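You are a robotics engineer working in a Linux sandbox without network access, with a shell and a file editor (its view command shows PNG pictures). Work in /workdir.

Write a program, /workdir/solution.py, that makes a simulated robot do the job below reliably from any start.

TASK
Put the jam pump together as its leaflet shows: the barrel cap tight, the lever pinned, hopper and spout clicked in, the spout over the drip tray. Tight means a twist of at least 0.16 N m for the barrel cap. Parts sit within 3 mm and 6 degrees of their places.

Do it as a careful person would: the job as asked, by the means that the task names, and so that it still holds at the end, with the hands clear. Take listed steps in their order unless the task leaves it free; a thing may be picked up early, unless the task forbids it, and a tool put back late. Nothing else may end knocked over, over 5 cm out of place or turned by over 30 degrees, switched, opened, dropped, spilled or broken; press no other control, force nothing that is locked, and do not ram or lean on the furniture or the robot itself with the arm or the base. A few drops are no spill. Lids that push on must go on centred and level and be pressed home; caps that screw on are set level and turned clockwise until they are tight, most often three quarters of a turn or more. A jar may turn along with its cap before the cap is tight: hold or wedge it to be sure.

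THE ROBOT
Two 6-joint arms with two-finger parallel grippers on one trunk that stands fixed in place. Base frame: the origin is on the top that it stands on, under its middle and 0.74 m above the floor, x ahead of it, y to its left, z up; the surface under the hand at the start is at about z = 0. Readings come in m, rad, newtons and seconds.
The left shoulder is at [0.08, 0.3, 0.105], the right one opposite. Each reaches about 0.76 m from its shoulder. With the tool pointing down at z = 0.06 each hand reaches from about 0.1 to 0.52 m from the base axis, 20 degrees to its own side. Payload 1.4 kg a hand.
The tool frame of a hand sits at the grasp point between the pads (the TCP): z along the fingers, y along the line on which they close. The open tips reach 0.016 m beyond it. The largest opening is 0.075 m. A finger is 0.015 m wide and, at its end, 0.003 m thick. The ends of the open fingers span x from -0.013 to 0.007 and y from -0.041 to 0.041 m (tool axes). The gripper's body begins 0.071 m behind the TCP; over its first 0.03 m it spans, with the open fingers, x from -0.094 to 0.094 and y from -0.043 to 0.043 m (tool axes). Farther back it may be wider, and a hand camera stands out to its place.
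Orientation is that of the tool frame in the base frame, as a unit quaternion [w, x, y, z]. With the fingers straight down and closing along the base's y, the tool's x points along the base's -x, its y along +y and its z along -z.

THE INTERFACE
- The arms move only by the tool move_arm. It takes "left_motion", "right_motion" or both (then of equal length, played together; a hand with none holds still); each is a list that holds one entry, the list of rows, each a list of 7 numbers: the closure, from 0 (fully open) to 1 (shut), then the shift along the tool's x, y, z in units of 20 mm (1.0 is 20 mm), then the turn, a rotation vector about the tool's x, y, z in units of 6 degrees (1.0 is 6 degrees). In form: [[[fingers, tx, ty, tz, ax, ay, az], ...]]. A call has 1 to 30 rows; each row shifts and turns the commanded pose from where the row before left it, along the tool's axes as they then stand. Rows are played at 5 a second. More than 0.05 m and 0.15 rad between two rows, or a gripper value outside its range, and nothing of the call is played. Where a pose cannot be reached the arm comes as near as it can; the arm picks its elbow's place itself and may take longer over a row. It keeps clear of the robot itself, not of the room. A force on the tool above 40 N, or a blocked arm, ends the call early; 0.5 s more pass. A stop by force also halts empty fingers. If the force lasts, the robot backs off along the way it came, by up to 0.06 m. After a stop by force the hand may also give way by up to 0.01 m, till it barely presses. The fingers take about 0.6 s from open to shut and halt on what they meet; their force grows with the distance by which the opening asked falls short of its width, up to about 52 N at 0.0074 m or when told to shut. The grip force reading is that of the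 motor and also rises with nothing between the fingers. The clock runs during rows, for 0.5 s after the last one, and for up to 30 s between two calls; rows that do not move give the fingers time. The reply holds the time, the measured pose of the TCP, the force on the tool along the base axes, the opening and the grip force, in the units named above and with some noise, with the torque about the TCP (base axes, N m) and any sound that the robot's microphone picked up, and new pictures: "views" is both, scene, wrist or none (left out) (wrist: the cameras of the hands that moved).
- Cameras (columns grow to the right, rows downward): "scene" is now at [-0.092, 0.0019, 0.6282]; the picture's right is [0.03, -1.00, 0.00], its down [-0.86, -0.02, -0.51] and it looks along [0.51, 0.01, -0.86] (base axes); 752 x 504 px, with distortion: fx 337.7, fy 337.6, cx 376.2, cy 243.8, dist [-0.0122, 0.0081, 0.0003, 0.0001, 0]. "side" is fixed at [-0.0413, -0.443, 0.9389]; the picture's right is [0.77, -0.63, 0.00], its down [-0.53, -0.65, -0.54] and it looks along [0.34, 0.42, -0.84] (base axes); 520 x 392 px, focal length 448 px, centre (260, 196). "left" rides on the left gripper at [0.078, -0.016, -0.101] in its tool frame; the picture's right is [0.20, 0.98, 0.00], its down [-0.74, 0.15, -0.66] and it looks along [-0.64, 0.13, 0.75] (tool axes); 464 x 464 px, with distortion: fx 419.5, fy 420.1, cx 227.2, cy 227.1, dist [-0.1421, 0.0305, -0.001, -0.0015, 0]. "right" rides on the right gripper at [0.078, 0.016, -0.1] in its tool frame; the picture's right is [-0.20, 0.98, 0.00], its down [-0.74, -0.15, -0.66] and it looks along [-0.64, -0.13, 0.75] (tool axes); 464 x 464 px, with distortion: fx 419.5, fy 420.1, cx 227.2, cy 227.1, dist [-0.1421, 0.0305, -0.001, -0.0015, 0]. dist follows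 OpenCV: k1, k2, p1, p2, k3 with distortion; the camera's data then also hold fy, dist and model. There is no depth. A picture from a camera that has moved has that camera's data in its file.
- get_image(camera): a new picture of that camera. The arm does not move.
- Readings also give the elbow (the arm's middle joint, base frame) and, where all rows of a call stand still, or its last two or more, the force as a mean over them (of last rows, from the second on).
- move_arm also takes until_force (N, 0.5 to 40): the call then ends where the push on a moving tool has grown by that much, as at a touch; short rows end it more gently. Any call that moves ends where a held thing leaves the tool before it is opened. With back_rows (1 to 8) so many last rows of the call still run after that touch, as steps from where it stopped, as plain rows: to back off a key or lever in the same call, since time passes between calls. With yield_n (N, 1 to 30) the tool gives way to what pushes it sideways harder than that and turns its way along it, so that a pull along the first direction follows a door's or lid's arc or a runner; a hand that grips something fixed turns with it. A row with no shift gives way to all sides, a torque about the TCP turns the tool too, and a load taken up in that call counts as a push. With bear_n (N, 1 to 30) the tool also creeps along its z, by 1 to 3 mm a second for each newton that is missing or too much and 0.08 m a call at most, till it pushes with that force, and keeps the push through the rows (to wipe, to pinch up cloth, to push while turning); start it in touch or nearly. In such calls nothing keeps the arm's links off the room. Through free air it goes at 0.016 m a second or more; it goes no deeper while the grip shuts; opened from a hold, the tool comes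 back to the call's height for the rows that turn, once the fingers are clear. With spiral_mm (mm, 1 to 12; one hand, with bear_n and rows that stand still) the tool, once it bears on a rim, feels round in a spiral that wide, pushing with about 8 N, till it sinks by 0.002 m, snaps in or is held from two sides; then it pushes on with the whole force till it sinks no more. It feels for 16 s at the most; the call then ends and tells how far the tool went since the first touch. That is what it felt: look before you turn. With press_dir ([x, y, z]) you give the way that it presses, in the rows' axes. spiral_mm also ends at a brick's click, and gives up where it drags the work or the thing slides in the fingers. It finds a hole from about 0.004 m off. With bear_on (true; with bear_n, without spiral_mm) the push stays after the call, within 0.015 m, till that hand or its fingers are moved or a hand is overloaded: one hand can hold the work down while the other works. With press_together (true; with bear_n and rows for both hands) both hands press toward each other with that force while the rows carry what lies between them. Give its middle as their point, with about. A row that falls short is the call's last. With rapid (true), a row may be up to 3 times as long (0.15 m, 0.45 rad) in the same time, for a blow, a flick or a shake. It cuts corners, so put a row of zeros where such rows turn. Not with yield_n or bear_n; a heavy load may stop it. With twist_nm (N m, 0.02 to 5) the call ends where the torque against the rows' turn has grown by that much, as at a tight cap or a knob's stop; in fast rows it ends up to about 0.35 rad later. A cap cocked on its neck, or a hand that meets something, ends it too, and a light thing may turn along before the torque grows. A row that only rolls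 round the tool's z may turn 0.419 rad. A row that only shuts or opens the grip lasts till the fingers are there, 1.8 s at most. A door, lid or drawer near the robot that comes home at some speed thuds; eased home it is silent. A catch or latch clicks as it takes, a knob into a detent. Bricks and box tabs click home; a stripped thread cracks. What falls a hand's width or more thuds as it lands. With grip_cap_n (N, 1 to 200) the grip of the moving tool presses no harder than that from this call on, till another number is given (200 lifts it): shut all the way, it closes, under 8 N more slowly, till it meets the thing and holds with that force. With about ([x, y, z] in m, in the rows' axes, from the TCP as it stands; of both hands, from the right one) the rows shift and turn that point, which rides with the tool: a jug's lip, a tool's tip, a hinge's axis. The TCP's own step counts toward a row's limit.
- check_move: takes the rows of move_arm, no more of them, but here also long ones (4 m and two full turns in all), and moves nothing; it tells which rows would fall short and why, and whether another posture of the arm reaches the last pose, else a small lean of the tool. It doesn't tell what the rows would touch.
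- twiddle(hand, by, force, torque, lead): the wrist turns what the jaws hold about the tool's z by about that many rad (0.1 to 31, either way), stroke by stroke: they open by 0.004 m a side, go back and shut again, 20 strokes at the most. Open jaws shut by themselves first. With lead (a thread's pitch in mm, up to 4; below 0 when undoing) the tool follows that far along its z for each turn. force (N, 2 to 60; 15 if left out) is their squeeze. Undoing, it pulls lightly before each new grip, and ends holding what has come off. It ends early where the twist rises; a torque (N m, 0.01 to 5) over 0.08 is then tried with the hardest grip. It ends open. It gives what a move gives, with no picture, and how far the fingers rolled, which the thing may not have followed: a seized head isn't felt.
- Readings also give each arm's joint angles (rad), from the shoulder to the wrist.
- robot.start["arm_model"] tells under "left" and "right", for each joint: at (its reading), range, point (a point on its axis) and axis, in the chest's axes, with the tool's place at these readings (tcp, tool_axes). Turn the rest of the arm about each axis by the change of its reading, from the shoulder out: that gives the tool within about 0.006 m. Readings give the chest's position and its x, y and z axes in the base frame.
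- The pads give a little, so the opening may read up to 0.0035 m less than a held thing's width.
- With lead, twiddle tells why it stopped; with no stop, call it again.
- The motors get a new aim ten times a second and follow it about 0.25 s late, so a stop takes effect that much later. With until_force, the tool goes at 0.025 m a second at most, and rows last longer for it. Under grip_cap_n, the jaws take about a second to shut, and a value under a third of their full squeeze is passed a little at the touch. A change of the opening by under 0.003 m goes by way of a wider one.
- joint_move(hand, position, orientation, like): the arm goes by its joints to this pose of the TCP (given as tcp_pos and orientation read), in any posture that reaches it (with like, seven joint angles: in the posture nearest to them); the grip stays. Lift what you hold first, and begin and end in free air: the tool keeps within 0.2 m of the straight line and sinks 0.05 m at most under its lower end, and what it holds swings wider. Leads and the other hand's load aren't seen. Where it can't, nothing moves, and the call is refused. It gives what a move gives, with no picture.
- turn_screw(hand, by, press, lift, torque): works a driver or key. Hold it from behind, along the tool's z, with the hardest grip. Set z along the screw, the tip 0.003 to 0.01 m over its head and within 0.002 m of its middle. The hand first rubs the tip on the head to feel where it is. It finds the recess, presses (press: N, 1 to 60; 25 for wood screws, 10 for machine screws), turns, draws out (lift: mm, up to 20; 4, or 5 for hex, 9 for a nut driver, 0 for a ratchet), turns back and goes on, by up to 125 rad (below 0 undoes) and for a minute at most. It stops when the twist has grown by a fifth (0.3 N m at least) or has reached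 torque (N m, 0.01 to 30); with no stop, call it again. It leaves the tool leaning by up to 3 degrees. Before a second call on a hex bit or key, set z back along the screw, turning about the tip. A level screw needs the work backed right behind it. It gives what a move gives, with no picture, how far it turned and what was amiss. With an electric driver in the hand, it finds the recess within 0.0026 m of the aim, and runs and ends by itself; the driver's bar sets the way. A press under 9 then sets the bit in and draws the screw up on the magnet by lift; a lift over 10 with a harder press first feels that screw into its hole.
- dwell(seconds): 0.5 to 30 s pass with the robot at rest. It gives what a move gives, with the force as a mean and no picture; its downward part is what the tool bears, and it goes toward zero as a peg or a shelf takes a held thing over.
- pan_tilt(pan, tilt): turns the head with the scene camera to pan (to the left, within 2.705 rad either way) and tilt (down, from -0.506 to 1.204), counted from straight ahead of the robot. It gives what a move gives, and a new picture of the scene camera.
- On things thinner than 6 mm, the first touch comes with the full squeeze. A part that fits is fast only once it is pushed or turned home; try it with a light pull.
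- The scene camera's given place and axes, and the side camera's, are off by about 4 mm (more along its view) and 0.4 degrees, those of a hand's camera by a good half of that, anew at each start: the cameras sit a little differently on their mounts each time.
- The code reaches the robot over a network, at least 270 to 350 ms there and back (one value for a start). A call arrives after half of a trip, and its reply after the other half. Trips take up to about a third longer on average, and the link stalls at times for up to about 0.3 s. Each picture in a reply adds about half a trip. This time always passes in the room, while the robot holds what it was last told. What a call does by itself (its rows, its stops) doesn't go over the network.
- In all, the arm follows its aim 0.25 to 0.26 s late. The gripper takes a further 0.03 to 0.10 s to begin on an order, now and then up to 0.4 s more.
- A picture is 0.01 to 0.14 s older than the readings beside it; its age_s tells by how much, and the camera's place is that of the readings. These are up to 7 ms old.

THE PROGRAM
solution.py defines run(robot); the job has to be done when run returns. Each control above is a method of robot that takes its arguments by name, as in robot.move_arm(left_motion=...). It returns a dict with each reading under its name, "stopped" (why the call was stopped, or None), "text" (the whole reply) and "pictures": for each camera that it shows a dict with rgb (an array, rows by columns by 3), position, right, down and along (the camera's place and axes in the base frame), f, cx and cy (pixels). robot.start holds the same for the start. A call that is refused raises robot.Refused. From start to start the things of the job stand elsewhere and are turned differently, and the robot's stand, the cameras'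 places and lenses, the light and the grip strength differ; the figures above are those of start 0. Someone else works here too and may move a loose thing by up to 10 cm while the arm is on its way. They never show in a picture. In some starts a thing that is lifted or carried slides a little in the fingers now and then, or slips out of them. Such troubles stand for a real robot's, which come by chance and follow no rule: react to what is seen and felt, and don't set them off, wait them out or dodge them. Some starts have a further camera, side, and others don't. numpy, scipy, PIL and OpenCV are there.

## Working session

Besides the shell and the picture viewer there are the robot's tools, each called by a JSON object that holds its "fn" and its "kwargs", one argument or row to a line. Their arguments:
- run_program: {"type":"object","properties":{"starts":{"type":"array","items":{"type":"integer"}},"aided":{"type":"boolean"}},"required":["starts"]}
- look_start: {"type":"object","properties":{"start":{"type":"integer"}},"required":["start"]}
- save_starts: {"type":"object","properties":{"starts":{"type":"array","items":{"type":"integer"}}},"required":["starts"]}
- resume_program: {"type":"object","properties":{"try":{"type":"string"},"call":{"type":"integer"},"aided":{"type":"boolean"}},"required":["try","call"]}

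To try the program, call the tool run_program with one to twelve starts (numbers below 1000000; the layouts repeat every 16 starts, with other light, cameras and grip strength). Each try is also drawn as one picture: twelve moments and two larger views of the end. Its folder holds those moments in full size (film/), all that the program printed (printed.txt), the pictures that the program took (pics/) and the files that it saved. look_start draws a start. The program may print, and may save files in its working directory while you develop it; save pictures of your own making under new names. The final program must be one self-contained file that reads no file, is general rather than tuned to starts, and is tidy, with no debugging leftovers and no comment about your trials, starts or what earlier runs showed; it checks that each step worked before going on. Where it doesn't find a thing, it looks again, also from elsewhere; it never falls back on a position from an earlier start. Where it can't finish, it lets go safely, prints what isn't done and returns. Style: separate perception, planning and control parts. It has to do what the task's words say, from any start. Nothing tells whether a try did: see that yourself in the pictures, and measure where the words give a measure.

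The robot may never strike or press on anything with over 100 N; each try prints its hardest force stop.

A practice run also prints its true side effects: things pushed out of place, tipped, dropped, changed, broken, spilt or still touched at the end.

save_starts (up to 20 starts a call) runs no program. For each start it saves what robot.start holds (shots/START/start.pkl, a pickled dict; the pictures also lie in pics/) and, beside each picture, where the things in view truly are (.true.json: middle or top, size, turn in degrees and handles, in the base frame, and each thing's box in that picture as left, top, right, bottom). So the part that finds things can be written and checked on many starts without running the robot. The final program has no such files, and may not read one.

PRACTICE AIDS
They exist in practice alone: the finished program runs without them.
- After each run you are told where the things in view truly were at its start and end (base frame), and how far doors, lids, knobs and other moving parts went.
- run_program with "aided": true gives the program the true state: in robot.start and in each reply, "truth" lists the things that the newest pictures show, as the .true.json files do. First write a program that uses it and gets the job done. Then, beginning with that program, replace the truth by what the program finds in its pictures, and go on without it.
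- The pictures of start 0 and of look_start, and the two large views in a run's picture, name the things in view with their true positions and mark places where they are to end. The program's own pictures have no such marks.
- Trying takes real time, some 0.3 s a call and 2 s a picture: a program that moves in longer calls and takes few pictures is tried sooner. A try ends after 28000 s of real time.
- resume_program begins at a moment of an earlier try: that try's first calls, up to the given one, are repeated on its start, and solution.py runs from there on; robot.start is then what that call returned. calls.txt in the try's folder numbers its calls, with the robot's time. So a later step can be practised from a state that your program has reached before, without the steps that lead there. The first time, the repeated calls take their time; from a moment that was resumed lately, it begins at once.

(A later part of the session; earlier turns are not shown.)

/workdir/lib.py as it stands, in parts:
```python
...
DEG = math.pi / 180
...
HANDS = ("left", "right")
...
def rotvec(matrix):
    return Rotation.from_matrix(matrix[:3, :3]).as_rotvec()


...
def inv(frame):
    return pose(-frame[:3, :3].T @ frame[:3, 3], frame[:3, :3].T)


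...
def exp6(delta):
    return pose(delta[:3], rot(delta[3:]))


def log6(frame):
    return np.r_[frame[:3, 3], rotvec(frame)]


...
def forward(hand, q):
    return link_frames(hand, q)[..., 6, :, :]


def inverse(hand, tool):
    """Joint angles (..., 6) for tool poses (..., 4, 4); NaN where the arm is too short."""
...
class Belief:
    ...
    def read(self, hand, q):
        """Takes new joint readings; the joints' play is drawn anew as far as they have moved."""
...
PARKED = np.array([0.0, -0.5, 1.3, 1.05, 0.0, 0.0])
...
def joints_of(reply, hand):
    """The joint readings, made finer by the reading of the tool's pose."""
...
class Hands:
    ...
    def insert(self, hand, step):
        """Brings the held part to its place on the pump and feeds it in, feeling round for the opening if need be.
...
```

```bash
cd /workdir && show(){ awk -v a=$2 -v b=$3 '$1>=a && $1<=b' runs/019_start$1/log.txt | grep -v "BAD\|misses\|fit . \(piston\|cage\|cap\|lever\|pin\|tray\|ball\)" | cut -c1-175; }; show 57 560 577; echo; show 59 905 917; echo; show 59 974 988; grep -n "^ *\(57[0-6]\)\b" runs/019_start57/calls.txt | cut -c1-200; sed -n 1,3p runs/019_start57/calls.txt
```

```text
 560      fit r spout OK  sup 0.71 n 149 sur 0.4 d [ 0.2 -0.  -0.2] [-0.  0.  0.] vs truth [ 3.6 -0.8 -0. ]
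 560      fit r base OK  sup 0.76 n 457 sur 1.4 d [ 0.9 -0.6  0.3] [ 0.  -0.2 -0. ] vs truth [-2.7 -0.4  0.1]
 564     settle 4 calls [ 0.1  0.  -0.8] 0.16 deg sag [  2.   7. -19.   6.   5.   2.] play [1. 3. 1. 2. 1. 2.]
 565      fit r spout OK  sup 0.75 n 149 sur 0.3 d [ 0.3  0.  -0.1] [ 0.  -0.1  0. ] vs truth [ 2.9 -1.1  0.3]
 565      fit r base OK  sup 0.75 n 457 sur 1.0 d [ 0.2 -0.3  0. ] [ 0.  -0.1 -0. ] vs truth [-2.7 -0.4  0.1]
 565     settle 0 calls [-0.   0.3 -0.8] 0.19 deg sag [  2.   7. -19.   6.   5.   2.] play [1. 3. 1. 2. 1. 2.]
 565    push spout 1/36 in hand [17.6 -0.1 32.4] [   1.5 -144.3   -0.7] vs truth [ 2.7 -0.9  0.3]
 566     bear F0.0 at [-9.  13.9 74.2] off [ 0.9 -0.3 -1.4] rot [0.  0.  0.1] Fread [-1.2 -2.8 -1.7] w 20.5 Tz -0.02
 567     bear F0.0 at [-10.3  15.8  73.3] off [-0.4  1.6  2.1] rot [ 0.2 -0.1  0.2] Fread [ 1.6  2.7 -0.2] w 20.5 Tz 0.05
 568     bear F0.0 at [-10.2  15.2  71.7] off [-0.3  1.   1.4] rot [ 0.1 -0.2  0. ] Fread [ 1.4  2.8 -0.2] w 20.5 Tz 0.04
 569     bear F0.0 at [-9.3 14.4 71.3] off [0.6 0.2 2.5] rot [ 0.  -0.2 -0. ] Fread [-0.2 -0.1  0.2] w 20.5 Tz 0.01
 570     bear F2.5 at [-9.2 14.  63.4] off [ 0.7 -0.2 -4.9] rot [-0.2 -0.2  0.2] Fread [0.9 2.6 0.1] w 20.5 Tz 0.01
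 571    TEXT heard: snap
 571     bear F2.5 at [-8.6 14.  61.2] off [ 1.3 -0.2  0.8] rot [ 0.  -0.4  0. ] Fread [0.5 0.9 3.9] w 20.5 Tz 0.00
 571    inserted spout short 0.0 [0.061, 0.104]
 576    TEXT heard: pop
 577      fit r base OK  sup 0.76 n 414 sur 1.5 d [ 1.3 -1.   0. ] [ 0.1 -0.1 -0.2] vs truth [-2.7 -0.4  0.1]
 577      fit r spout OK  sup 0.80 n 167 sur 1.0 d [-0.3  0.3  1.6] [0.1 1.  0.9] vs truth [ 2.7  0.2 -1.2]
 577   INSPECT spout True [-0.2  0.8  1.2] TRUE off [-1.6 -0.7  2.6] tilt 0 yaw 0
 577 TROUBLE the spout is not home

 905     bear F0.0 at [55.  52.4 96.2] off [0.7 0.1 0.8] rot [0.1 0.  0.1] Fread [0.7 0.1 0.6] w 3.2 Tz 0.01
 906     bear F0.0 at [54.8 52.3 93.6] off [0.5 0.  0.5] rot [-0.   0.1  0.1] Fread [ 1.5  1.  -0.8] w 3.2 Tz 0.00
 907     bear F0.0 at [54.3 52.3 91.9] off [-0.  -0.   1.3] rot [-0.   0.1  0.1] Fread [ 0.3 -0.1  0.2] w 3.2 Tz -0.02
 908     bear F0.0 at [54.2 52.4 91.9] off [-0.1  0.1  3. ] rot [0.1 0.  0.1] Fread [0.2 0.2 0.7] w 3.2 Tz -0.05
 909     bear F2.5 at [53.6 52.5 85.1] off [-0.7  0.2 -3.9] rot [-0.2  0.8  0.1] Fread [-0.6 -1.2 -2.8] w 3.2 Tz 0.04
 910     bear F2.5 at [54.1 52.  80.4] off [-0.2 -0.3 -1.7] rot [-0.1  0.4  0.1] Fread [2.  0.6 2.9] w 3.2 Tz 0.04
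 911    TEXT heard: snap
 911     bear F2.5 at [54.4 53.1 79.3] off [0.1 0.8 1.9] rot [0.  0.1 0.2] Fread [4.1 0.1 4.6] w 3.2 Tz 0.07
 911    inserted hopper short 0.0 [0.078, 0.183]
 916    TEXT heard: pop
 917      fit r hopper OK  sup 0.61 n 306 sur 0.8 d [ 0.4 -1.6  0.2] [-0.  -0.2 -0. ] vs truth [ 1.6  0.5 -0.1]
 917   INSPECT hopper True [0.6 0.2 0.1] TRUE off [-0.6 -0.9  1. ] tilt 0
 917 TROUBLE the hopper is not home

 975      fit r lid OK  sup 0.79 n 249 sur 2.1 d [-0.5  0.3 -2.2] [ 0.3 -0.2  0.1] vs truth [ 0.7  0.2 -0. ]
 975     route right 2 0.1s
 978      fit r lid OK  sup 0.82 n 249 sur 0.8 d [ 0.1  0.  -0.2] [-0.1  0.1 -0. ] vs truth [ 0.7 -0.1 -0.4]
 981     settle 3 calls [-0.2  0.  -1. ] 0.28 deg sag [  7.  10. -19.   5.   6.   6.] play [1. 3. 2. 0. 1. 0.]
 982      fit r lid OK  sup 0.81 n 249 sur 0.3 d [ 0.1 -0.  -0.1] [-0.1  0.  -0. ] vs truth [ 0.2 -0.1 -0.9]
 982     settle 0 calls [-0.2  0.  -1. ] 0.32 deg sag [  7.  10. -19.   5.   6.   6.] play [1. 3. 2. 0. 1. 0.]
 982    push lid 15/40 in hand [19.8  0.3 30. ] [  -0.  -140.     0.3] vs truth [ 0.2 -0.1 -0.9]
 983     bear F0.0 at [ 54.7  53.3 184.8] off [0.4 1.  2.3] rot [-0.1  0.1  0.2] Fread [-0.2 -0.1 -0.7] w 20.4 Tz 0.02
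 984    TEXT heard: pop
 984     bear F2.5 at [ 51.8  51.8 176.3] off [-2.5 -0.5 -5.5] rot [-0.7  1.1  0.2] Fread [-1.4 -2.1 -1.8] w 20.4 Tz 0.05
 985    TEXT heard: snap
 985     bear F2.5 at [ 54.7  51.8 175.3] off [ 0.4 -0.5  2. ] rot [-0.   0.3  0.1] Fread [1.1 1.1 5.8] w 20.4 Tz -0.01
 986      fit r lid OK  sup 0.81 n 249 sur 0.8 d [ 0.4  0.  -0.1] [ 0.  -0.4  0. ] vs truth [ 0.4 -0.4 -1.1]
 986    inserted lid short -0.8 [0.175, 0.208]
570:570 1118.0 s move_arm
571:571 1119.2 s move_arm
572:572 1120.7 s move_arm
573:573 1121.7 s move_arm
574:574 1122.8 s move_arm
575:575 1123.9 s move_arm
576:576 1125.7 s move_arm
1 0.9 s move_arm
2 5.0 s move_arm
3 6.0 s move_arm
```

```bash
cd /workdir && cat dev/rec.py | head -40
```

```text
import sys; sys.path.insert(0,'/workdir')
from dev.models import *
def read(run):
    f=open('/workdir/runs/%s/rec.pkl'%run,'rb'); out=[]
    while True:
        try: out.append(pickle.load(f))
        except EOFError: return out
def aims(R,h):
    cmd=forward(h,qof(R[0][3],h)); out=[]
    for n,k,a,r in R[1:]:
        if k=='move_arm' and h+'_motion' in a:
            rows=a[h+'_motion'][0]
            for x in rows: cmd=cmd@exp6(np.r_[np.array(x[1:4])*.02,np.array(x[4:])*6*DEG])
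            out.append((n,len(rows),inverse(h,cmd),qof(r,h),r['t'],r))
            if r['stopped']: cmd=forward(h,qof(r,h))
    return out
if __name__=='__main__':
    R=read(sys.argv[1]); A=aims(R,sys.argv[2]); lo,hi=map(int,sys.argv[3:5])
    for p,c in zip(A,A[1:]):
        if lo<=c[0]<=hi: print('%3d r%2d dt%4.1f'%(c[0],c[1],c[4]-p[4]),' | '.join('%5.2f %5.2f %5.2f'%(np.clip((c[2][j]-p[2][j])/DEG,-9.9,9.9),np.clip((c[3][j]-p[3][j])/DEG,-9.9,9.9),(c[2][j]-c[3][j])/DEG) for j in range(6)))
```

```bash
cd /workdir && cat > dev/tr.py <<'E'
"usage: tr.py run hand lo hi [part] -> per call: rows, commanded and measured tool (nominal kinematics) relative to the first, width, sounds"
import sys; sys.path.insert(0,'/workdir')
from dev.rec import read
from lib import *
np.set_printoptions(linewidth=200,suppress=True,precision=1)
run,h,lo,hi=sys.argv[1],sys.argv[2],int(sys.argv[3]),int(sys.argv[4]); R=read(run); cmd=forward(h,joints_of(R[0][3],h)); T0=None
for n,k,a,r in R[1:]:
    if k=='move_arm' and h+'_motion' in a:
        rows=a[h+'_motion'][0]
        for x in rows: cmd=cmd@exp6(np.r_[np.array(x[1:4])*.02,np.array(x[4:])*6*DEG])
        T=forward(h,joints_of(r,h))
        if r['stopped']: cmd=T
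        if lo<=n<=hi:
            T0=T if T0 is None else T0
            print(n,'rows',len(rows),'cl %.2f'%rows[-1][0],'w %.1f'%(r[h+'_width']*1000),'at(tool axes)',log6(inv(T0)@T)*(1000,1000,1000,57,57,57),'dz %.1f'%((T[2,3]-T0[2,3])*1000),'cmd-at',log6(inv(T)@cmd)[:3]*1000,re.findall('heard:.*',r['text']),[(t['centre'],t['tilt']) for t in r.get('truth') or [] if len(sys.argv)>5 and sys.argv[5] in t['name']][:1])
E
python dev/tr.py 019_start57 right 570 577 spout; python dev/tr.py 019_start59 right 910 917 'jam hopper';  python dev/tr.py 019_start53 right 470 481 pin; python dev/tr.py 019_start49 right 512 524 pin
```

```text
570 rows 1 cl 1.00 w 20.5 at(tool axes) [0. 0. 0. 0. 0. 0.] dz 0.0 cmd-at [ 3.8  0.9 -0.2] [] [([0.339, 0.058, 0.084], 2)]
571 rows 2 cl 1.00 w 20.5 at(tool axes) [ 0.8 -0.   2.1 -0.1 -0.1  0.2] dz -2.2 cmd-at [7.5 1.2 4.1] ['heard: snap'] [([0.339, 0.058, 0.082], 1)]
572 rows 2 cl 0.59 w 30.5 at(tool axes) [ 4.9 -2.9  4.7  0.8  0.5 -0.4] dz -6.6 cmd-at [3.4 4.1 1.6] [] [([0.339, 0.058, 0.083], 0)]
573 rows 1 cl 0.59 w 30.5 at(tool axes) [ 3.8 -4.2  5.3  0.6  0.2  0. ] dz -6.5 cmd-at [ 1.1  1.3 -0.6] [] [([0.339, 0.058, 0.083], 0)]
574 rows 1 cl 0.59 w 30.5 at(tool axes) [ 3.8 -4.8  5.7  0.1 -0.1  0.4] dz -6.8 cmd-at [ 0.   0.6 -0.4] [] [([0.339, 0.058, 0.083], 0)]
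575 rows 1 cl 0.59 w 30.5 at(tool axes) [ 4.5 -4.9  5.2 -0.5 -0.6  0.7] dz -6.8 cmd-at [-0.7  0.2  0.5] [] [([0.339, 0.058, 0.083], 0)]
576 rows 5 cl 0.59 w 30.5 at(tool axes) [-13.3  -8.3 -23.1  -0.6  -0.3   0.2] dz 26.6 cmd-at [-2.6  2.5 -1.1] ['heard: pop'] [([0.339, 0.057, 0.084], 0)]
577 rows 1 cl 0.59 w 30.5 at(tool axes) [-13.2  -8.2 -23.1  -0.6  -0.3   0.2] dz 26.6 cmd-at [-2.6  2.5 -1.1] [] [([0.339, 0.057, 0.084], 0)]
910 rows 2 cl 1.00 w 3.2 at(tool axes) [0. 0. 0. 0. 0. 0.] dz 0.0 cmd-at [ 2.8  6.2 -0.1] [] [([0.404, -0.124, 0.131], 0)]
911 rows 1 cl 1.00 w 3.2 at(tool axes) [ 0.4  0.8  1.2 -0.  -0.3 -0.1] dz -1.2 cmd-at [5.  5.5 2.7] ['heard: snap'] [([0.404, -0.124, 0.13], 0)]
912 rows 2 cl 0.82 w 13.0 at(tool axes) [ 2.4  1.6  2.  -0.3  0.  -0. ] dz -3.0 cmd-at [3.  4.6 1.9] [] [([0.405, -0.124, 0.13], 0)]
913 rows 1 cl 0.82 w 13.0 at(tool axes) [ 5.1 -2.5  3.2 -0.3  0.2  0.1] dz -5.3 cmd-at [-2.7  4.2 -1.1] [] [([0.405, -0.124, 0.13], 0)]
914 rows 1 cl 0.82 w 13.2 at(tool axes) [ 6.4 -5.5  3.8 -0.6  0.   0.2] dz -6.5 cmd-at [-1.2  3.1 -0.6] [] [([0.405, -0.124, 0.13], 0)]
915 rows 1 cl 0.82 w 13.2 at(tool axes) [ 6.6 -5.7  4.1 -1.5 -0.3  0.2] dz -6.8 cmd-at [-0.2  0.2 -0.2] [] [([0.405, -0.124, 0.13], 0)]
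916 rows 5 cl 0.82 w 13.0 at(tool axes) [ -9.3 -11.3 -29.7  -1.5  -0.2   0.2] dz 30.4 cmd-at [-4.   3.3  0.4] ['heard: pop'] [([0.404, -0.124, 0.131], 0)]
917 rows 1 cl 0.82 w 13.0 at(tool axes) [ -9.4 -11.2 -29.7  -1.5  -0.2   0.2] dz 30.4 cmd-at [-3.9  3.2  0.3] [] [([0.404, -0.124, 0.131], 0)]
470 rows 3 cl 1.00 w 20.8 at(tool axes) [0. 0. 0. 0. 0. 0.] dz 0.0 cmd-at [-90.4  -3.1   1.1] [] [([0.461, -0.147, 0.149], 92)]
471 rows 1 cl 1.00 w 20.8 at(tool axes) [-0.3  0.2 -0.1 -0.   0.   0. ] dz 0.1 cmd-at [-97.2  -3.1   1.1] [] [([0.461, -0.147, 0.149], 92)]
472 rows 10 cl 1.00 w 20.8 at(tool axes) [ 4.3 -1.8 -0.6  0.1  1.1  0.1] dz -0.3 cmd-at [-6.8  4.5  0.1] [] [([0.461, -0.147, 0.149], 91)]
473 rows 1 cl 1.00 w 20.8 at(tool axes) [ 6.2 -2.9 -1.1  0.3  1.6  0. ] dz -0.2 cmd-at [-4.2  3.5  0. ] [] [([0.461, -0.147, 0.149], 91)]
474 rows 1 cl 1.00 w 20.8 at(tool axes) [ 5.9 -2.9 -1.2  0.2  1.6 -0.1] dz 0.1 cmd-at [-2.   2.4 -0.2] [] [([0.461, -0.147, 0.149], 91)]
475 rows 1 cl 1.00 w 20.8 at(tool axes) [ 6.  -3.  -1.3  0.2  1.6 -0. ] dz 0.1 cmd-at [-2.1  2.6 -0.1] [] [([0.461, -0.147, 0.149], 91)]
476 rows 2 cl 0.61 w 29.8 at(tool axes) [ 5.4 -3.8 -1.   0.4  1.6 -0.1] dz 0.4 cmd-at [-1.5  3.3 -0.4] [] [([0.461, -0.147, 0.149], 92)]
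477 rows 1 cl 0.61 w 29.8 at(tool axes) [ 7.  -5.8 -1.7  0.5  1.7 -0.1] dz 1.3 cmd-at [-1.6  2.   0.7] [] [([0.461, -0.147, 0.149], 92)]
478 rows 1 cl 0.61 w 29.8 at(tool axes) [ 7.9 -7.3 -1.9  0.3  1.7 -0. ] dz 1.7 cmd-at [-1.   1.4  0.1] [] [([0.461, -0.148, 0.149], 92)]
479 rows 1 cl 0.61 w 29.8 at(tool axes) [ 8.5 -7.5 -1.7  0.1  1.6  0. ] dz 1.4 cmd-at [-0.6  0.2 -0.2] [] [([0.461, -0.148, 0.149], 92)]
480 rows 6 cl 0.61 w 29.8 at(tool axes) [ 62.1 -11.4 -23.7  -0.1   1.6   0.1] dz 1.8 cmd-at [-1.3  3.1 -1. ] [] [([0.46, -0.164, 0.148], 94)]
481 rows 1 cl 0.61 w 29.8 at(tool axes) [ 62.  -11.4 -23.8  -0.1   1.6   0. ] dz 1.9 cmd-at [-1.2  3.1 -0.9] [] [([0.46, -0.164, 0.148], 94)]
512 rows 2 cl 1.00 w 20.5 at(tool axes) [0. 0. 0. 0. 0. 0.] dz 0.0 cmd-at [-56.9   3.   13.5] [] [([0.405, 0.002, 0.149], 90)]
513 rows 3 cl 1.00 w 20.5 at(tool axes) [-1.   0.5  0.5 -0.2 -0.4 -0.1] dz 0.2 cmd-at [-77.1   5.6  16.3] [] [([0.405, 0.002, 0.149], 90)]
514 rows 1 cl 1.00 w 20.5 at(tool axes) [-1.3  0.6  0.4 -0.5 -0.9 -0.1] dz 0.4 cmd-at [-82.5   6.7  17.4] [] [([0.406, 0.002, 0.149], 91)]
515 rows 9 cl 1.00 w 20.5 at(tool axes) [ 3.1 -0.3 -1.4  0.1 -0.1  0.3] dz -0.9 cmd-at [-7.2  2.4 -0.1] [] [([0.405, 0.001, 0.149], 91)]
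516 rows 1 cl 1.00 w 20.5 at(tool axes) [ 4.2 -1.2 -2.9  0.6 -0.   0.3] dz -0.3 cmd-at [-3.8  2.4 -0.4] [] [([0.405, 0.001, 0.149], 91)]
517 rows 1 cl 1.00 w 20.5 at(tool axes) [ 4.  -1.  -2.3  0.6 -0.   0.3] dz -0.7 cmd-at [-2.6  1.3 -2.6] [] [([0.405, 0.001, 0.149], 91)]
518 rows 1 cl 1.00 w 20.5 at(tool axes) [ 4.2 -1.1 -2.3  0.6 -0.   0.4] dz -0.8 cmd-at [-2.8  1.4 -2.6] [] [([0.405, 0.001, 0.149], 91)]
519 rows 2 cl 0.61 w 29.5 at(tool axes) [ 4.1 -0.9 -2.1  0.6  0.   0.3] dz -0.9 cmd-at [-2.6  1.2 -2.8] [] [([0.405, 0.001, 0.149], 92)]
520 rows 1 cl 0.61 w 29.5 at(tool axes) [ 4.5 -2.3 -3.   0.6  0.1  0.4] dz -0.3 cmd-at [-0.4  1.4  0.9] [] [([0.405, 0.001, 0.149], 92)]
521 rows 1 cl 0.61 w 29.5 at(tool axes) [ 6.1 -4.5 -3.5  0.7  0.1  0.3] dz -0.6 cmd-at [-1.6  2.2  0.5] [] [([0.405, 0.001, 0.149], 92)]
522 rows 1 cl 0.61 w 29.5 at(tool axes) [ 7.1 -6.4 -3.2  0.7  0.1  0.3] dz -1.2 cmd-at [-1.   1.9 -0.3] [] [([0.405, 0.001, 0.149], 92)]
523 rows 6 cl 0.61 w 29.5 at(tool axes) [ 50.   -9.4 -40.4   0.8  -0.    0.7] dz -0.0 cmd-at [ 0.2  5.3 -1.5] [] [([0.406, -0.004, 0.149], 93)]
524 rows 1 cl 0.61 w 29.5 at(tool axes) [ 50.   -9.4 -40.3   0.8  -0.    0.7] dz -0.1 cmd-at [ 0.1  5.3 -1.6] [] [([0.406, -0.004, 0.149], 93)]
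```

```bash
cd /workdir && for s in 57 55; do grep "STEP\|settle\|TEXT.*stopp\|MOVE" runs/019_start$s/log.txt | awk '/settle/{c++; if(c%3) next} {print}' | sed 's/settle.*sag/sag/; s/play.*//' | cut -c1-120 | awk '{printf "%s | ", $0} /STEP/{print ""}' | tr -s ' ' | sed "s/([^|]*//g" | cut -c1-700; done; awk '/STEP cap/{f=1} /STEP lever/{f=0} f' runs/019_start57/log.txt | tail -32 | cut -c1-170
```

```text
 49 STEP tray | 
 50 MOVE tray 1.06 left | 70 sag [-4. 2. -7. 2. -1. -4.] | 84 STEP ball | 
 85 MOVE ball 0.64 left | 95 sag [-1. 1. -1. 1. -1. -0.] | 108 STEP cage | 
 109 MOVE cage 0.89 left | 115 sag [-0. 0. -4. 1. 0. 0.] | 139 MOVE cage 1.45 left | 143 sag [-3. -0. -0. 0. -2. -3.] | 158 sag [-4. 4. -7. 3. -3. -2.] | 189 MOVE cage 0.15 right | 197 sag [-1. 1. -1. -0. 0. -1.] | 211 STEP piston | 
 212 MOVE piston 1.58 right | 234 sag [ 0. -0. -6. -1. 0. -1.] | 264 STEP cap | 
 265 MOVE cap 1.60 right | 277 MOVE cap 1.60 right | 281 sag [-0. -1. 1. -2. 0. 1.] | 300 sag [-1. -3. -9. -4. -1. -0.] | 337 sag [-1. 1. -4. -8. 0. -2.] | 368 sag [ 0. 0. -2. -1. -0. 0.] | 400 sag [ 1. -0. -1. -1. 0. 1.] | 425 STEP lever | 
 426 MOVE lever 0.89 right | 439 sag [ 6. 6. -5. -7. 4. 8.] | 460 sag [ 3. 4. -19. -4. 9. 4.] | 485 STEP pin | 
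 486 MOVE pin 0.68 right | 505 sag [ 4. 3. -10. -1. 4. 3.] | 535 STEP spout | 
 536 MOVE spout 0.94 right | 543 sag [ 1. 3. -9. 2. 0. 2.] | 564 sag [ 2. 7. -19. 6. 5. 2.] | 578 MOVE spout 1.51 left | 590 sag [-4. 1. -5. 2. -2. -4.] | 602 sag [-3. 3. -9. 1. -1. -2.] | 617 STEP hopper | 
 618 MOVE hopper 1.58 left | 634 sag [ -3. 1. -10. -2. 1. -3.] | 651 STEP lid | 
 652 MOVE lid 1.56 left | 659 sag [-1. 4. -5. 0. -2. 1.] | 676 sag [-3. 0. -5. -5. -3. -1.] | 700 sag [-5. 1. -7. -2. -4. -1.] | 
 63 STEP tray | 
 64 MOVE tray 1.12 right | 83 sag [ 4. -0. -4. -2. -2. 2.] | 107 STEP ball | 
 108 MOVE ball 0.71 left | 115 sag [-1. 0. -2. -1. -2. -1.] | 128 sag [ 1. 1. 1. -2. 1. -1.] | 135 STEP cage | 
 136 MOVE cage 0.84 left | 146 sag [-1. -0. -3. 1. 0. -2.] | 159 sag [-1. 1. -2. 0. -2. -2.] | 173 STEP piston | 
 174 MOVE piston 1.56 left | 190 sag [-1. 13. 6. 22. 0. -1.] | 216 sag [-2. 10. -0. 15. 1. -2.] | 249 STEP cap | 
 250 MOVE cap 1.48 left | 255 sag [-0. 0. -4. 0. 1. 0.] | 271 sag [-2. -3. -7. -5. 1. -2.] | 289 sag [ 0. -2. -8. -6. 3. -1.] | 326 sag [-0. 1. -3. 1. 0. -2.] | 357 sag [-1. 2. -6. 3. 1. -2.] | 385 sag [-1. -0. -1. 0. 2. 0.] | 395 STEP lever | 
 396 MOVE lever 1.43 right | 414 sag [ 4. -4. -7. -8. 7. 4.] | 449 STEP pin | 
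 450 MOVE pin 0.88 right | 454 sag [ 2. -6. 4. -3. -1. 4.] | 471 sag [ 3. -2. 0. -2. 0. 3.] | 497 STEP spout | 
 498 MOVE hopper 1.71 left | 506 sag [ 1. -0. -2. 0. 3. 0.] | 528 MOVE spout 0.80 left | 537 sag [-1. -3. 1. -1. 1. 2.] | 563 STEP hopper | 
 564 MOVE hopper 1.58 left | 568 sag [-1. 1. -0. -1. 0. 0.] | 581 sag [-2. -0. -1. -3. -0. 0.] | 592 STEP lid | 
 593 MOVE lid 1.18 left | 609 sag [-0. 2. -0. 1. 3. 1.] | 618 MOVE lid 1.57 left | 634 sag [-0. -1. -4. -2. 3. 1.] | 
 369     shut w 49.8 F 17.1 True
 370     sweep 12 rows 44 deg F [1.8, 1.3, 4.9] Tz 0.09 z 121.3
 371     sweep 12 rows 48 deg F [0.0, -1.4, 1.6] Tz 0.03 z 121.0
 372     sweep 11 rows 45 deg F [-2.5, -4.2, 0.5] Tz 0.1 z 120.3
 377     sweep 20 rows 133 deg F [-1.1, 0.0, -0.8] Tz -0.03 z 120.1
 380     settle 3 calls [-0.5 -0.2 -0.1] 0.09 deg sag [-0.  4. -9.  4.  0.  1.] play [1. 4. 6. 2. 2. 2.]
 381     shut w 49.5 F 16.4 True
 382     sweep 12 rows 44 deg F [1.1, 0.7, 2.6] Tz 0.03 z 119.4
 383     sweep 12 rows 48 deg F [-1.0, -1.1, 2.1] Tz 0.05 z 119.0
 384     sweep 10 rows 40 deg F [1.2, 0.0, 1.9] Tz 0.07 z 119.0
 387     sweep 20 rows 133 deg F [-1.6, -0.6, -1.2] Tz 0.03 z 119.5
 389     settle 2 calls [-0.2 -1.2 -0. ] 0.21 deg sag [ 1.  3. -5.  1.  1.  1.] play [2. 4. 7. 3. 1. 3.]
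 390     shut w 49.8 F 15.5 True
 391     sweep 12 rows 44 deg F [3.3, 1.8, 4.4] Tz 0.04 z 118.0
 392     sweep 12 rows 48 deg F [-1.6, -2.3, 1.3] Tz 0.01 z 117.7
 393     sweep 11 rows 44 deg F [-1.0, -1.0, 1.8] Tz 0.04 z 117.3
 398     sweep 20 rows 133 deg F [1.2, 1.7, -0.3] Tz -0.04 z 118.6
 400     settle 2 calls [ 0.2 -0.8 -0.3] 0.16 deg sag [ 1. -0. -1. -1.  0.  1.] play [2. 4. 7. 3. 1. 3.]
 401     shut w 49.3 F 17.0 True
 402     sweep 12 rows 43 deg F [-0.8, 0.2, 3.2] Tz 0.14 z 118.1
 403     sweep 12 rows 47 deg F [-0.1, -1.4, 1.5] Tz 0.3 z 117.3
 408     sweep 7 rows 42 deg F [-0.8, -1.1, 0.0] Tz -0.02 z 118.9
 411     settle 3 calls [-0.5 -0.2 -0.6] 0.14 deg sag [ 2.  3. -5.  1.  2.  3.] play [2. 5. 8. 3. 2. 3.]
 412     shut w 49.5 F 39.9 True
 413     bear F2.0 at [  6.9 -52.4  98.8] off [ 1.6 -0.3 -0.2] rot [ 0.4 -0.2 -0.6] Fread [ 0.4  0.2 -0.1] w 49.5 Tz 0.35
 414     bear F2.0 at [  6.2 -52.   98.6] off [ 0.9  0.1 -0.4] rot [ 0.   0.1 -0.8] Fread [-0.7 -2.5  1.7] w 49.5 Tz 0.39
 415     bear F2.0 at [  6.3 -52.6  99.2] off [ 1.  -0.5  0.2] rot [ 0.4  0.1 -1.1] Fread [2.7 2.7 2.6] w 49.5 Tz 0.21
 416     bear F2.0 at [  5.8 -52.6  98.8] off [ 0.5 -0.5 -0.2] rot [ 0.   0.4 -1.1] Fread [-1.2 -0.7  0.6] w 49.5 Tz 0.30
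 425      fit r base OK  sup 0.73 n 536 sur 1.1 d [ 0.6 -0.5 -0.4] [-0.   0.1 -0.1] vs truth [-2.9 -0.5  0.1]
 425      fit r cap OK  sup 0.79 n 166 sur 0.8 d [ 1.2  0.7 -0.2] [-0.2  0.8  0. ] vs truth [ 1.8 -0.  -0.1]
 425   INSPECT cap True [-6.3  0.4  0.3] TRUE off [-0.7  0.3  0. ] tilt 0
 425 CHECKPOINT lever cpu 52
```

```bash
cd /workdir && cat > dev/t_drift.py <<'E'
import sys; sys.path.insert(0,'/workdir')
from dev.rec import read
from lib import *
np.set_printoptions(linewidth=200,suppress=True,precision=1)
run=sys.argv[1]; R=read(run)
for h in HANDS:
    cmd=forward(h,joints_of(R[0][3],h)); last=-99; print(h)
    for n,k,a,r in R[1:]:
        if k=='move_arm' and h+'_motion' in a:
            rows=a[h+'_motion'][0]
            for x in rows: cmd=cmd@exp6(np.r_[np.array(x[1:4])*.02,np.array(x[4:])*6*DEG])
            q=joints_of(r,h); T=forward(h,q)
            if r['stopped'] or 'out of reach' in r['text']: cmd=T; print(n,'STOP')
            free=r[h+'_grasp_force']<3 and r[h+'_width']>0.01
            if free and ((r.get('pictures') and n>last+25) or np.abs(q-PARKED).max()<0.05):
                last=n; print(n,'P' if np.abs(q-PARKED).max()<0.05 else ' ','at',T[:3,3]*1000,'cmd-meas',(cmd[:3,3]-T[:3,3])*1000,rotvec(cmd[:3,:3]@T[:3,:3].T)/DEG,'joints',((inverse(h,cmd)-q)/DEG*10).round())
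E
python dev/t_drift.py 019_start57
```

```text
left
1   at [395.8 296.7 115.7] cmd-meas [0.  0.2 0. ] [0.  0.  0.1] joints [-0. -0.  0.  0. -0.  0.]
5 P at [308.1 299.2 442.8] cmd-meas [-1.4  0.7 -0. ] [-0.  -0.2 -0. ] joints [-4. -4.  4. -2. -4. -1.]
27 P at [306.2 299.4 440.9] cmd-meas [0.5 0.5 1.9] [-0.2 -0.   0.3] joints [-0.  5. -8.  4.  2.  2.]
46 P at [305.2 298.4 442.3] cmd-meas [1.5 1.5 0.5] [ 0.1 -0.1  0.1] joints [-7.  2. -0. -3. -6. -2.]
51 P at [304.9 298.4 442.4] cmd-meas [1.8 1.5 0.4] [-0.  -0.   0.3] joints [-5.  3. -2. -2. -3. -0.]
84   at [291.4  69.8  60.8] cmd-meas [ 2.4 -1.5  4.2] [-0.4 -0.3  0.1] joints [-1. -1. -8.  4. -1. -0.]
113   at [162.2 305.3  77. ] cmd-meas [ 1.6 -1.3  1.7] [-0.   0.1  0.4] joints [ 5.  2. -5.  4. -1.  8.]
142   at [132.5  52.3  74.7] cmd-meas [0.8 0.4 1.3] [-0.4 -0.2 -0.1] joints [-3. -5.  2. -1. -2. -4.]
180   at [429.1  93.8 149.1] cmd-meas [1.5 1.  4. ] [-0.2 -0.6  0.2] joints [-2. -3. -3. -0.  1. -1.]
191 P at [308.3 299.1 434.5] cmd-meas [1.7 0.8 3. ] [-0.  -0.3  0.1] joints [-3.  6. -9.  0. -2. -0.]
192 P at [304.6 299.1 438.9] cmd-meas [1.3 1.  3.3] [-0.3 -0.4  0.1] joints [-7.  5. -8. -0. -6.  1.]
579 P at [303.3 299.3 440.6] cmd-meas [2.5 0.8 1.6] [-0.1 -0.1 -0. ] joints [-6.  6. -6. -1. -6. -1.]
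617   at [352.8  63.7 111.4] cmd-meas [2.8 1.4 3.5] [-0.1 -0.3 -0. ] joints [-4. -1. -6.  3. -0. -4.]
651   at [400.2  58.  210.2] cmd-meas [2.6 0.4 0.6] [-0.2  0.2 -0. ] joints [ -4.   6. -10.   4.  -5.  -2.]
722   at [426.5  92.3 227.5] cmd-meas [3.6 0.3 1.3] [-0.   0.1  0.2] joints [ -3.   8. -13.   5.  -1.  -0.]
723 P at [306.7 298.8 439.5] cmd-meas [1.5 1.2 1. ] [-0.3  0.1 -0.1] joints [-11.   6.  -7.   3. -12.  -1.]
right
3   at [ 396.5 -297.2  122.9] cmd-meas [ 0.1 -0.2 -0. ] [-0. -0. -0.] joints [-0. -0.  0. -0.  0. -0.]
6 P at [ 306.8 -299.6  439.1] cmd-meas [-0.7 -0.2  1.5] [-0.1 -0.3 -0.1] joints [ 1. -1. -1. -1.  2. -0.]
33   at [353.9 -68.2 136.8] cmd-meas [ 0.7  0.4 -0.6] [ 0.1  0.3 -0.5] joints [-1.  2.  0. -2. -2.  5.]
41 P at [ 307.8 -299.5  439.1] cmd-meas [-1.6 -0.3  1.6] [ 0.2 -0.3  0.1] joints [-5. -2. -2.  1. -6.  1.]
53 P at [ 308.6 -300.3  439.5] cmd-meas [-2.4  0.4  1.1] [ 0.1 -0.2 -0.1] joints [ 4. -3. -1.  2.  5.  2.]
190 P at [ 307.6 -300.9  440.5] cmd-meas [-1.4  1.   0.2] [ 0.  -0.   0.1] joints [ 5. -2. -0.  2.  4.  1.]
217   at [ 402.5 -252.1  114.5] cmd-meas [-0.2  0.2  0.7] [ 0.  -0.  -0.3] joints [ 1. -1. -1.  1.  1.  3.]
264   at [377.5 -19.9 206.7] cmd-meas [ 0.7  1.2 -0.5] [ 0.   0.2 -0. ] joints [ 0.  4. -4.  2. -1.  1.]
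271 P at [ 306.6 -299.1  439.2] cmd-meas [-0.3 -0.9  2.7] [ 0.  -0.2 -0.3] joints [-1.  3. -9.  3.  1.  1.]
425   at [368.6 -34.8 152.2] cmd-meas [2.1 1.4 3.5] [-0.1 -0.2  0. ] joints [  1.   5. -15.   8.   2.  -1.]
485   at [396.4 -29.5 200.1] cmd-meas [1.9 2.8 0.7] [-0.3 -0.  -0.1] joints [  2.  11. -17.   8.   3.   1.]
535   at [ 437.7 -123.4  143.1] cmd-meas [0.5 2.4 4.5] [ 0.5 -0.3  0.1] joints [ 2. -1. -7.  3. -2.  2.]
577   at [364.   41.  123.8] cmd-meas [1.7 2.3 2.4] [-0.1 -0.1 -0.3] joints [  1.  10. -21.  13.   2.   3.]
582 P at [ 310.2 -303.8  438.6] cmd-meas [-1.5  4.   1.6] [-0.1 -0.1 -0.1] joints [24. -0. -5.  3. 24.  6.]
```

```bash
cd /workdir; wc -l src/*.py; ls runs | tail -5; ls dev
```

```text
    15 src/00_header.py
   195 src/10_geometry.py
   177 src/20_shapes.py
   175 src/22_parts.py
    89 src/24_body.py
   198 src/30_edges.py
   149 src/32_belief.py
   132 src/34_tracking.py
   321 src/36_finding.py
   170 src/40_room.py
   134 src/42_steps.py
   283 src/44_planner.py
   255 src/50_arms.py
   584 src/60_job.py
  2877 total
019_start53
019_start55
019_start57
019_start59
019_start62
b2.py
b3.py
ba0.py
base0.py
bundle.py
cfg.txt
crops.py
data.py
ed.py
exp_cap.py
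exp_sag.py
fitbase.py
fitbase2.py
fitfinger.py
fitspout.py
hooks.py
kin0.py
kin2.py
kincal.py
lay.py
main1.py
main_data.py
models.py
off.py
pics.py
rec.py
replay.py
scans.py
selfcol.py
show.py
sum.py
t_calls.py
t_depth.py
t_drift.py
t_ekf.py
t_find.py
t_find2.py
t_plan.py
t_score.py
t_score2.py
t_top.py
t_truth.py
t_txt.py
t_why.py
tr.py
```

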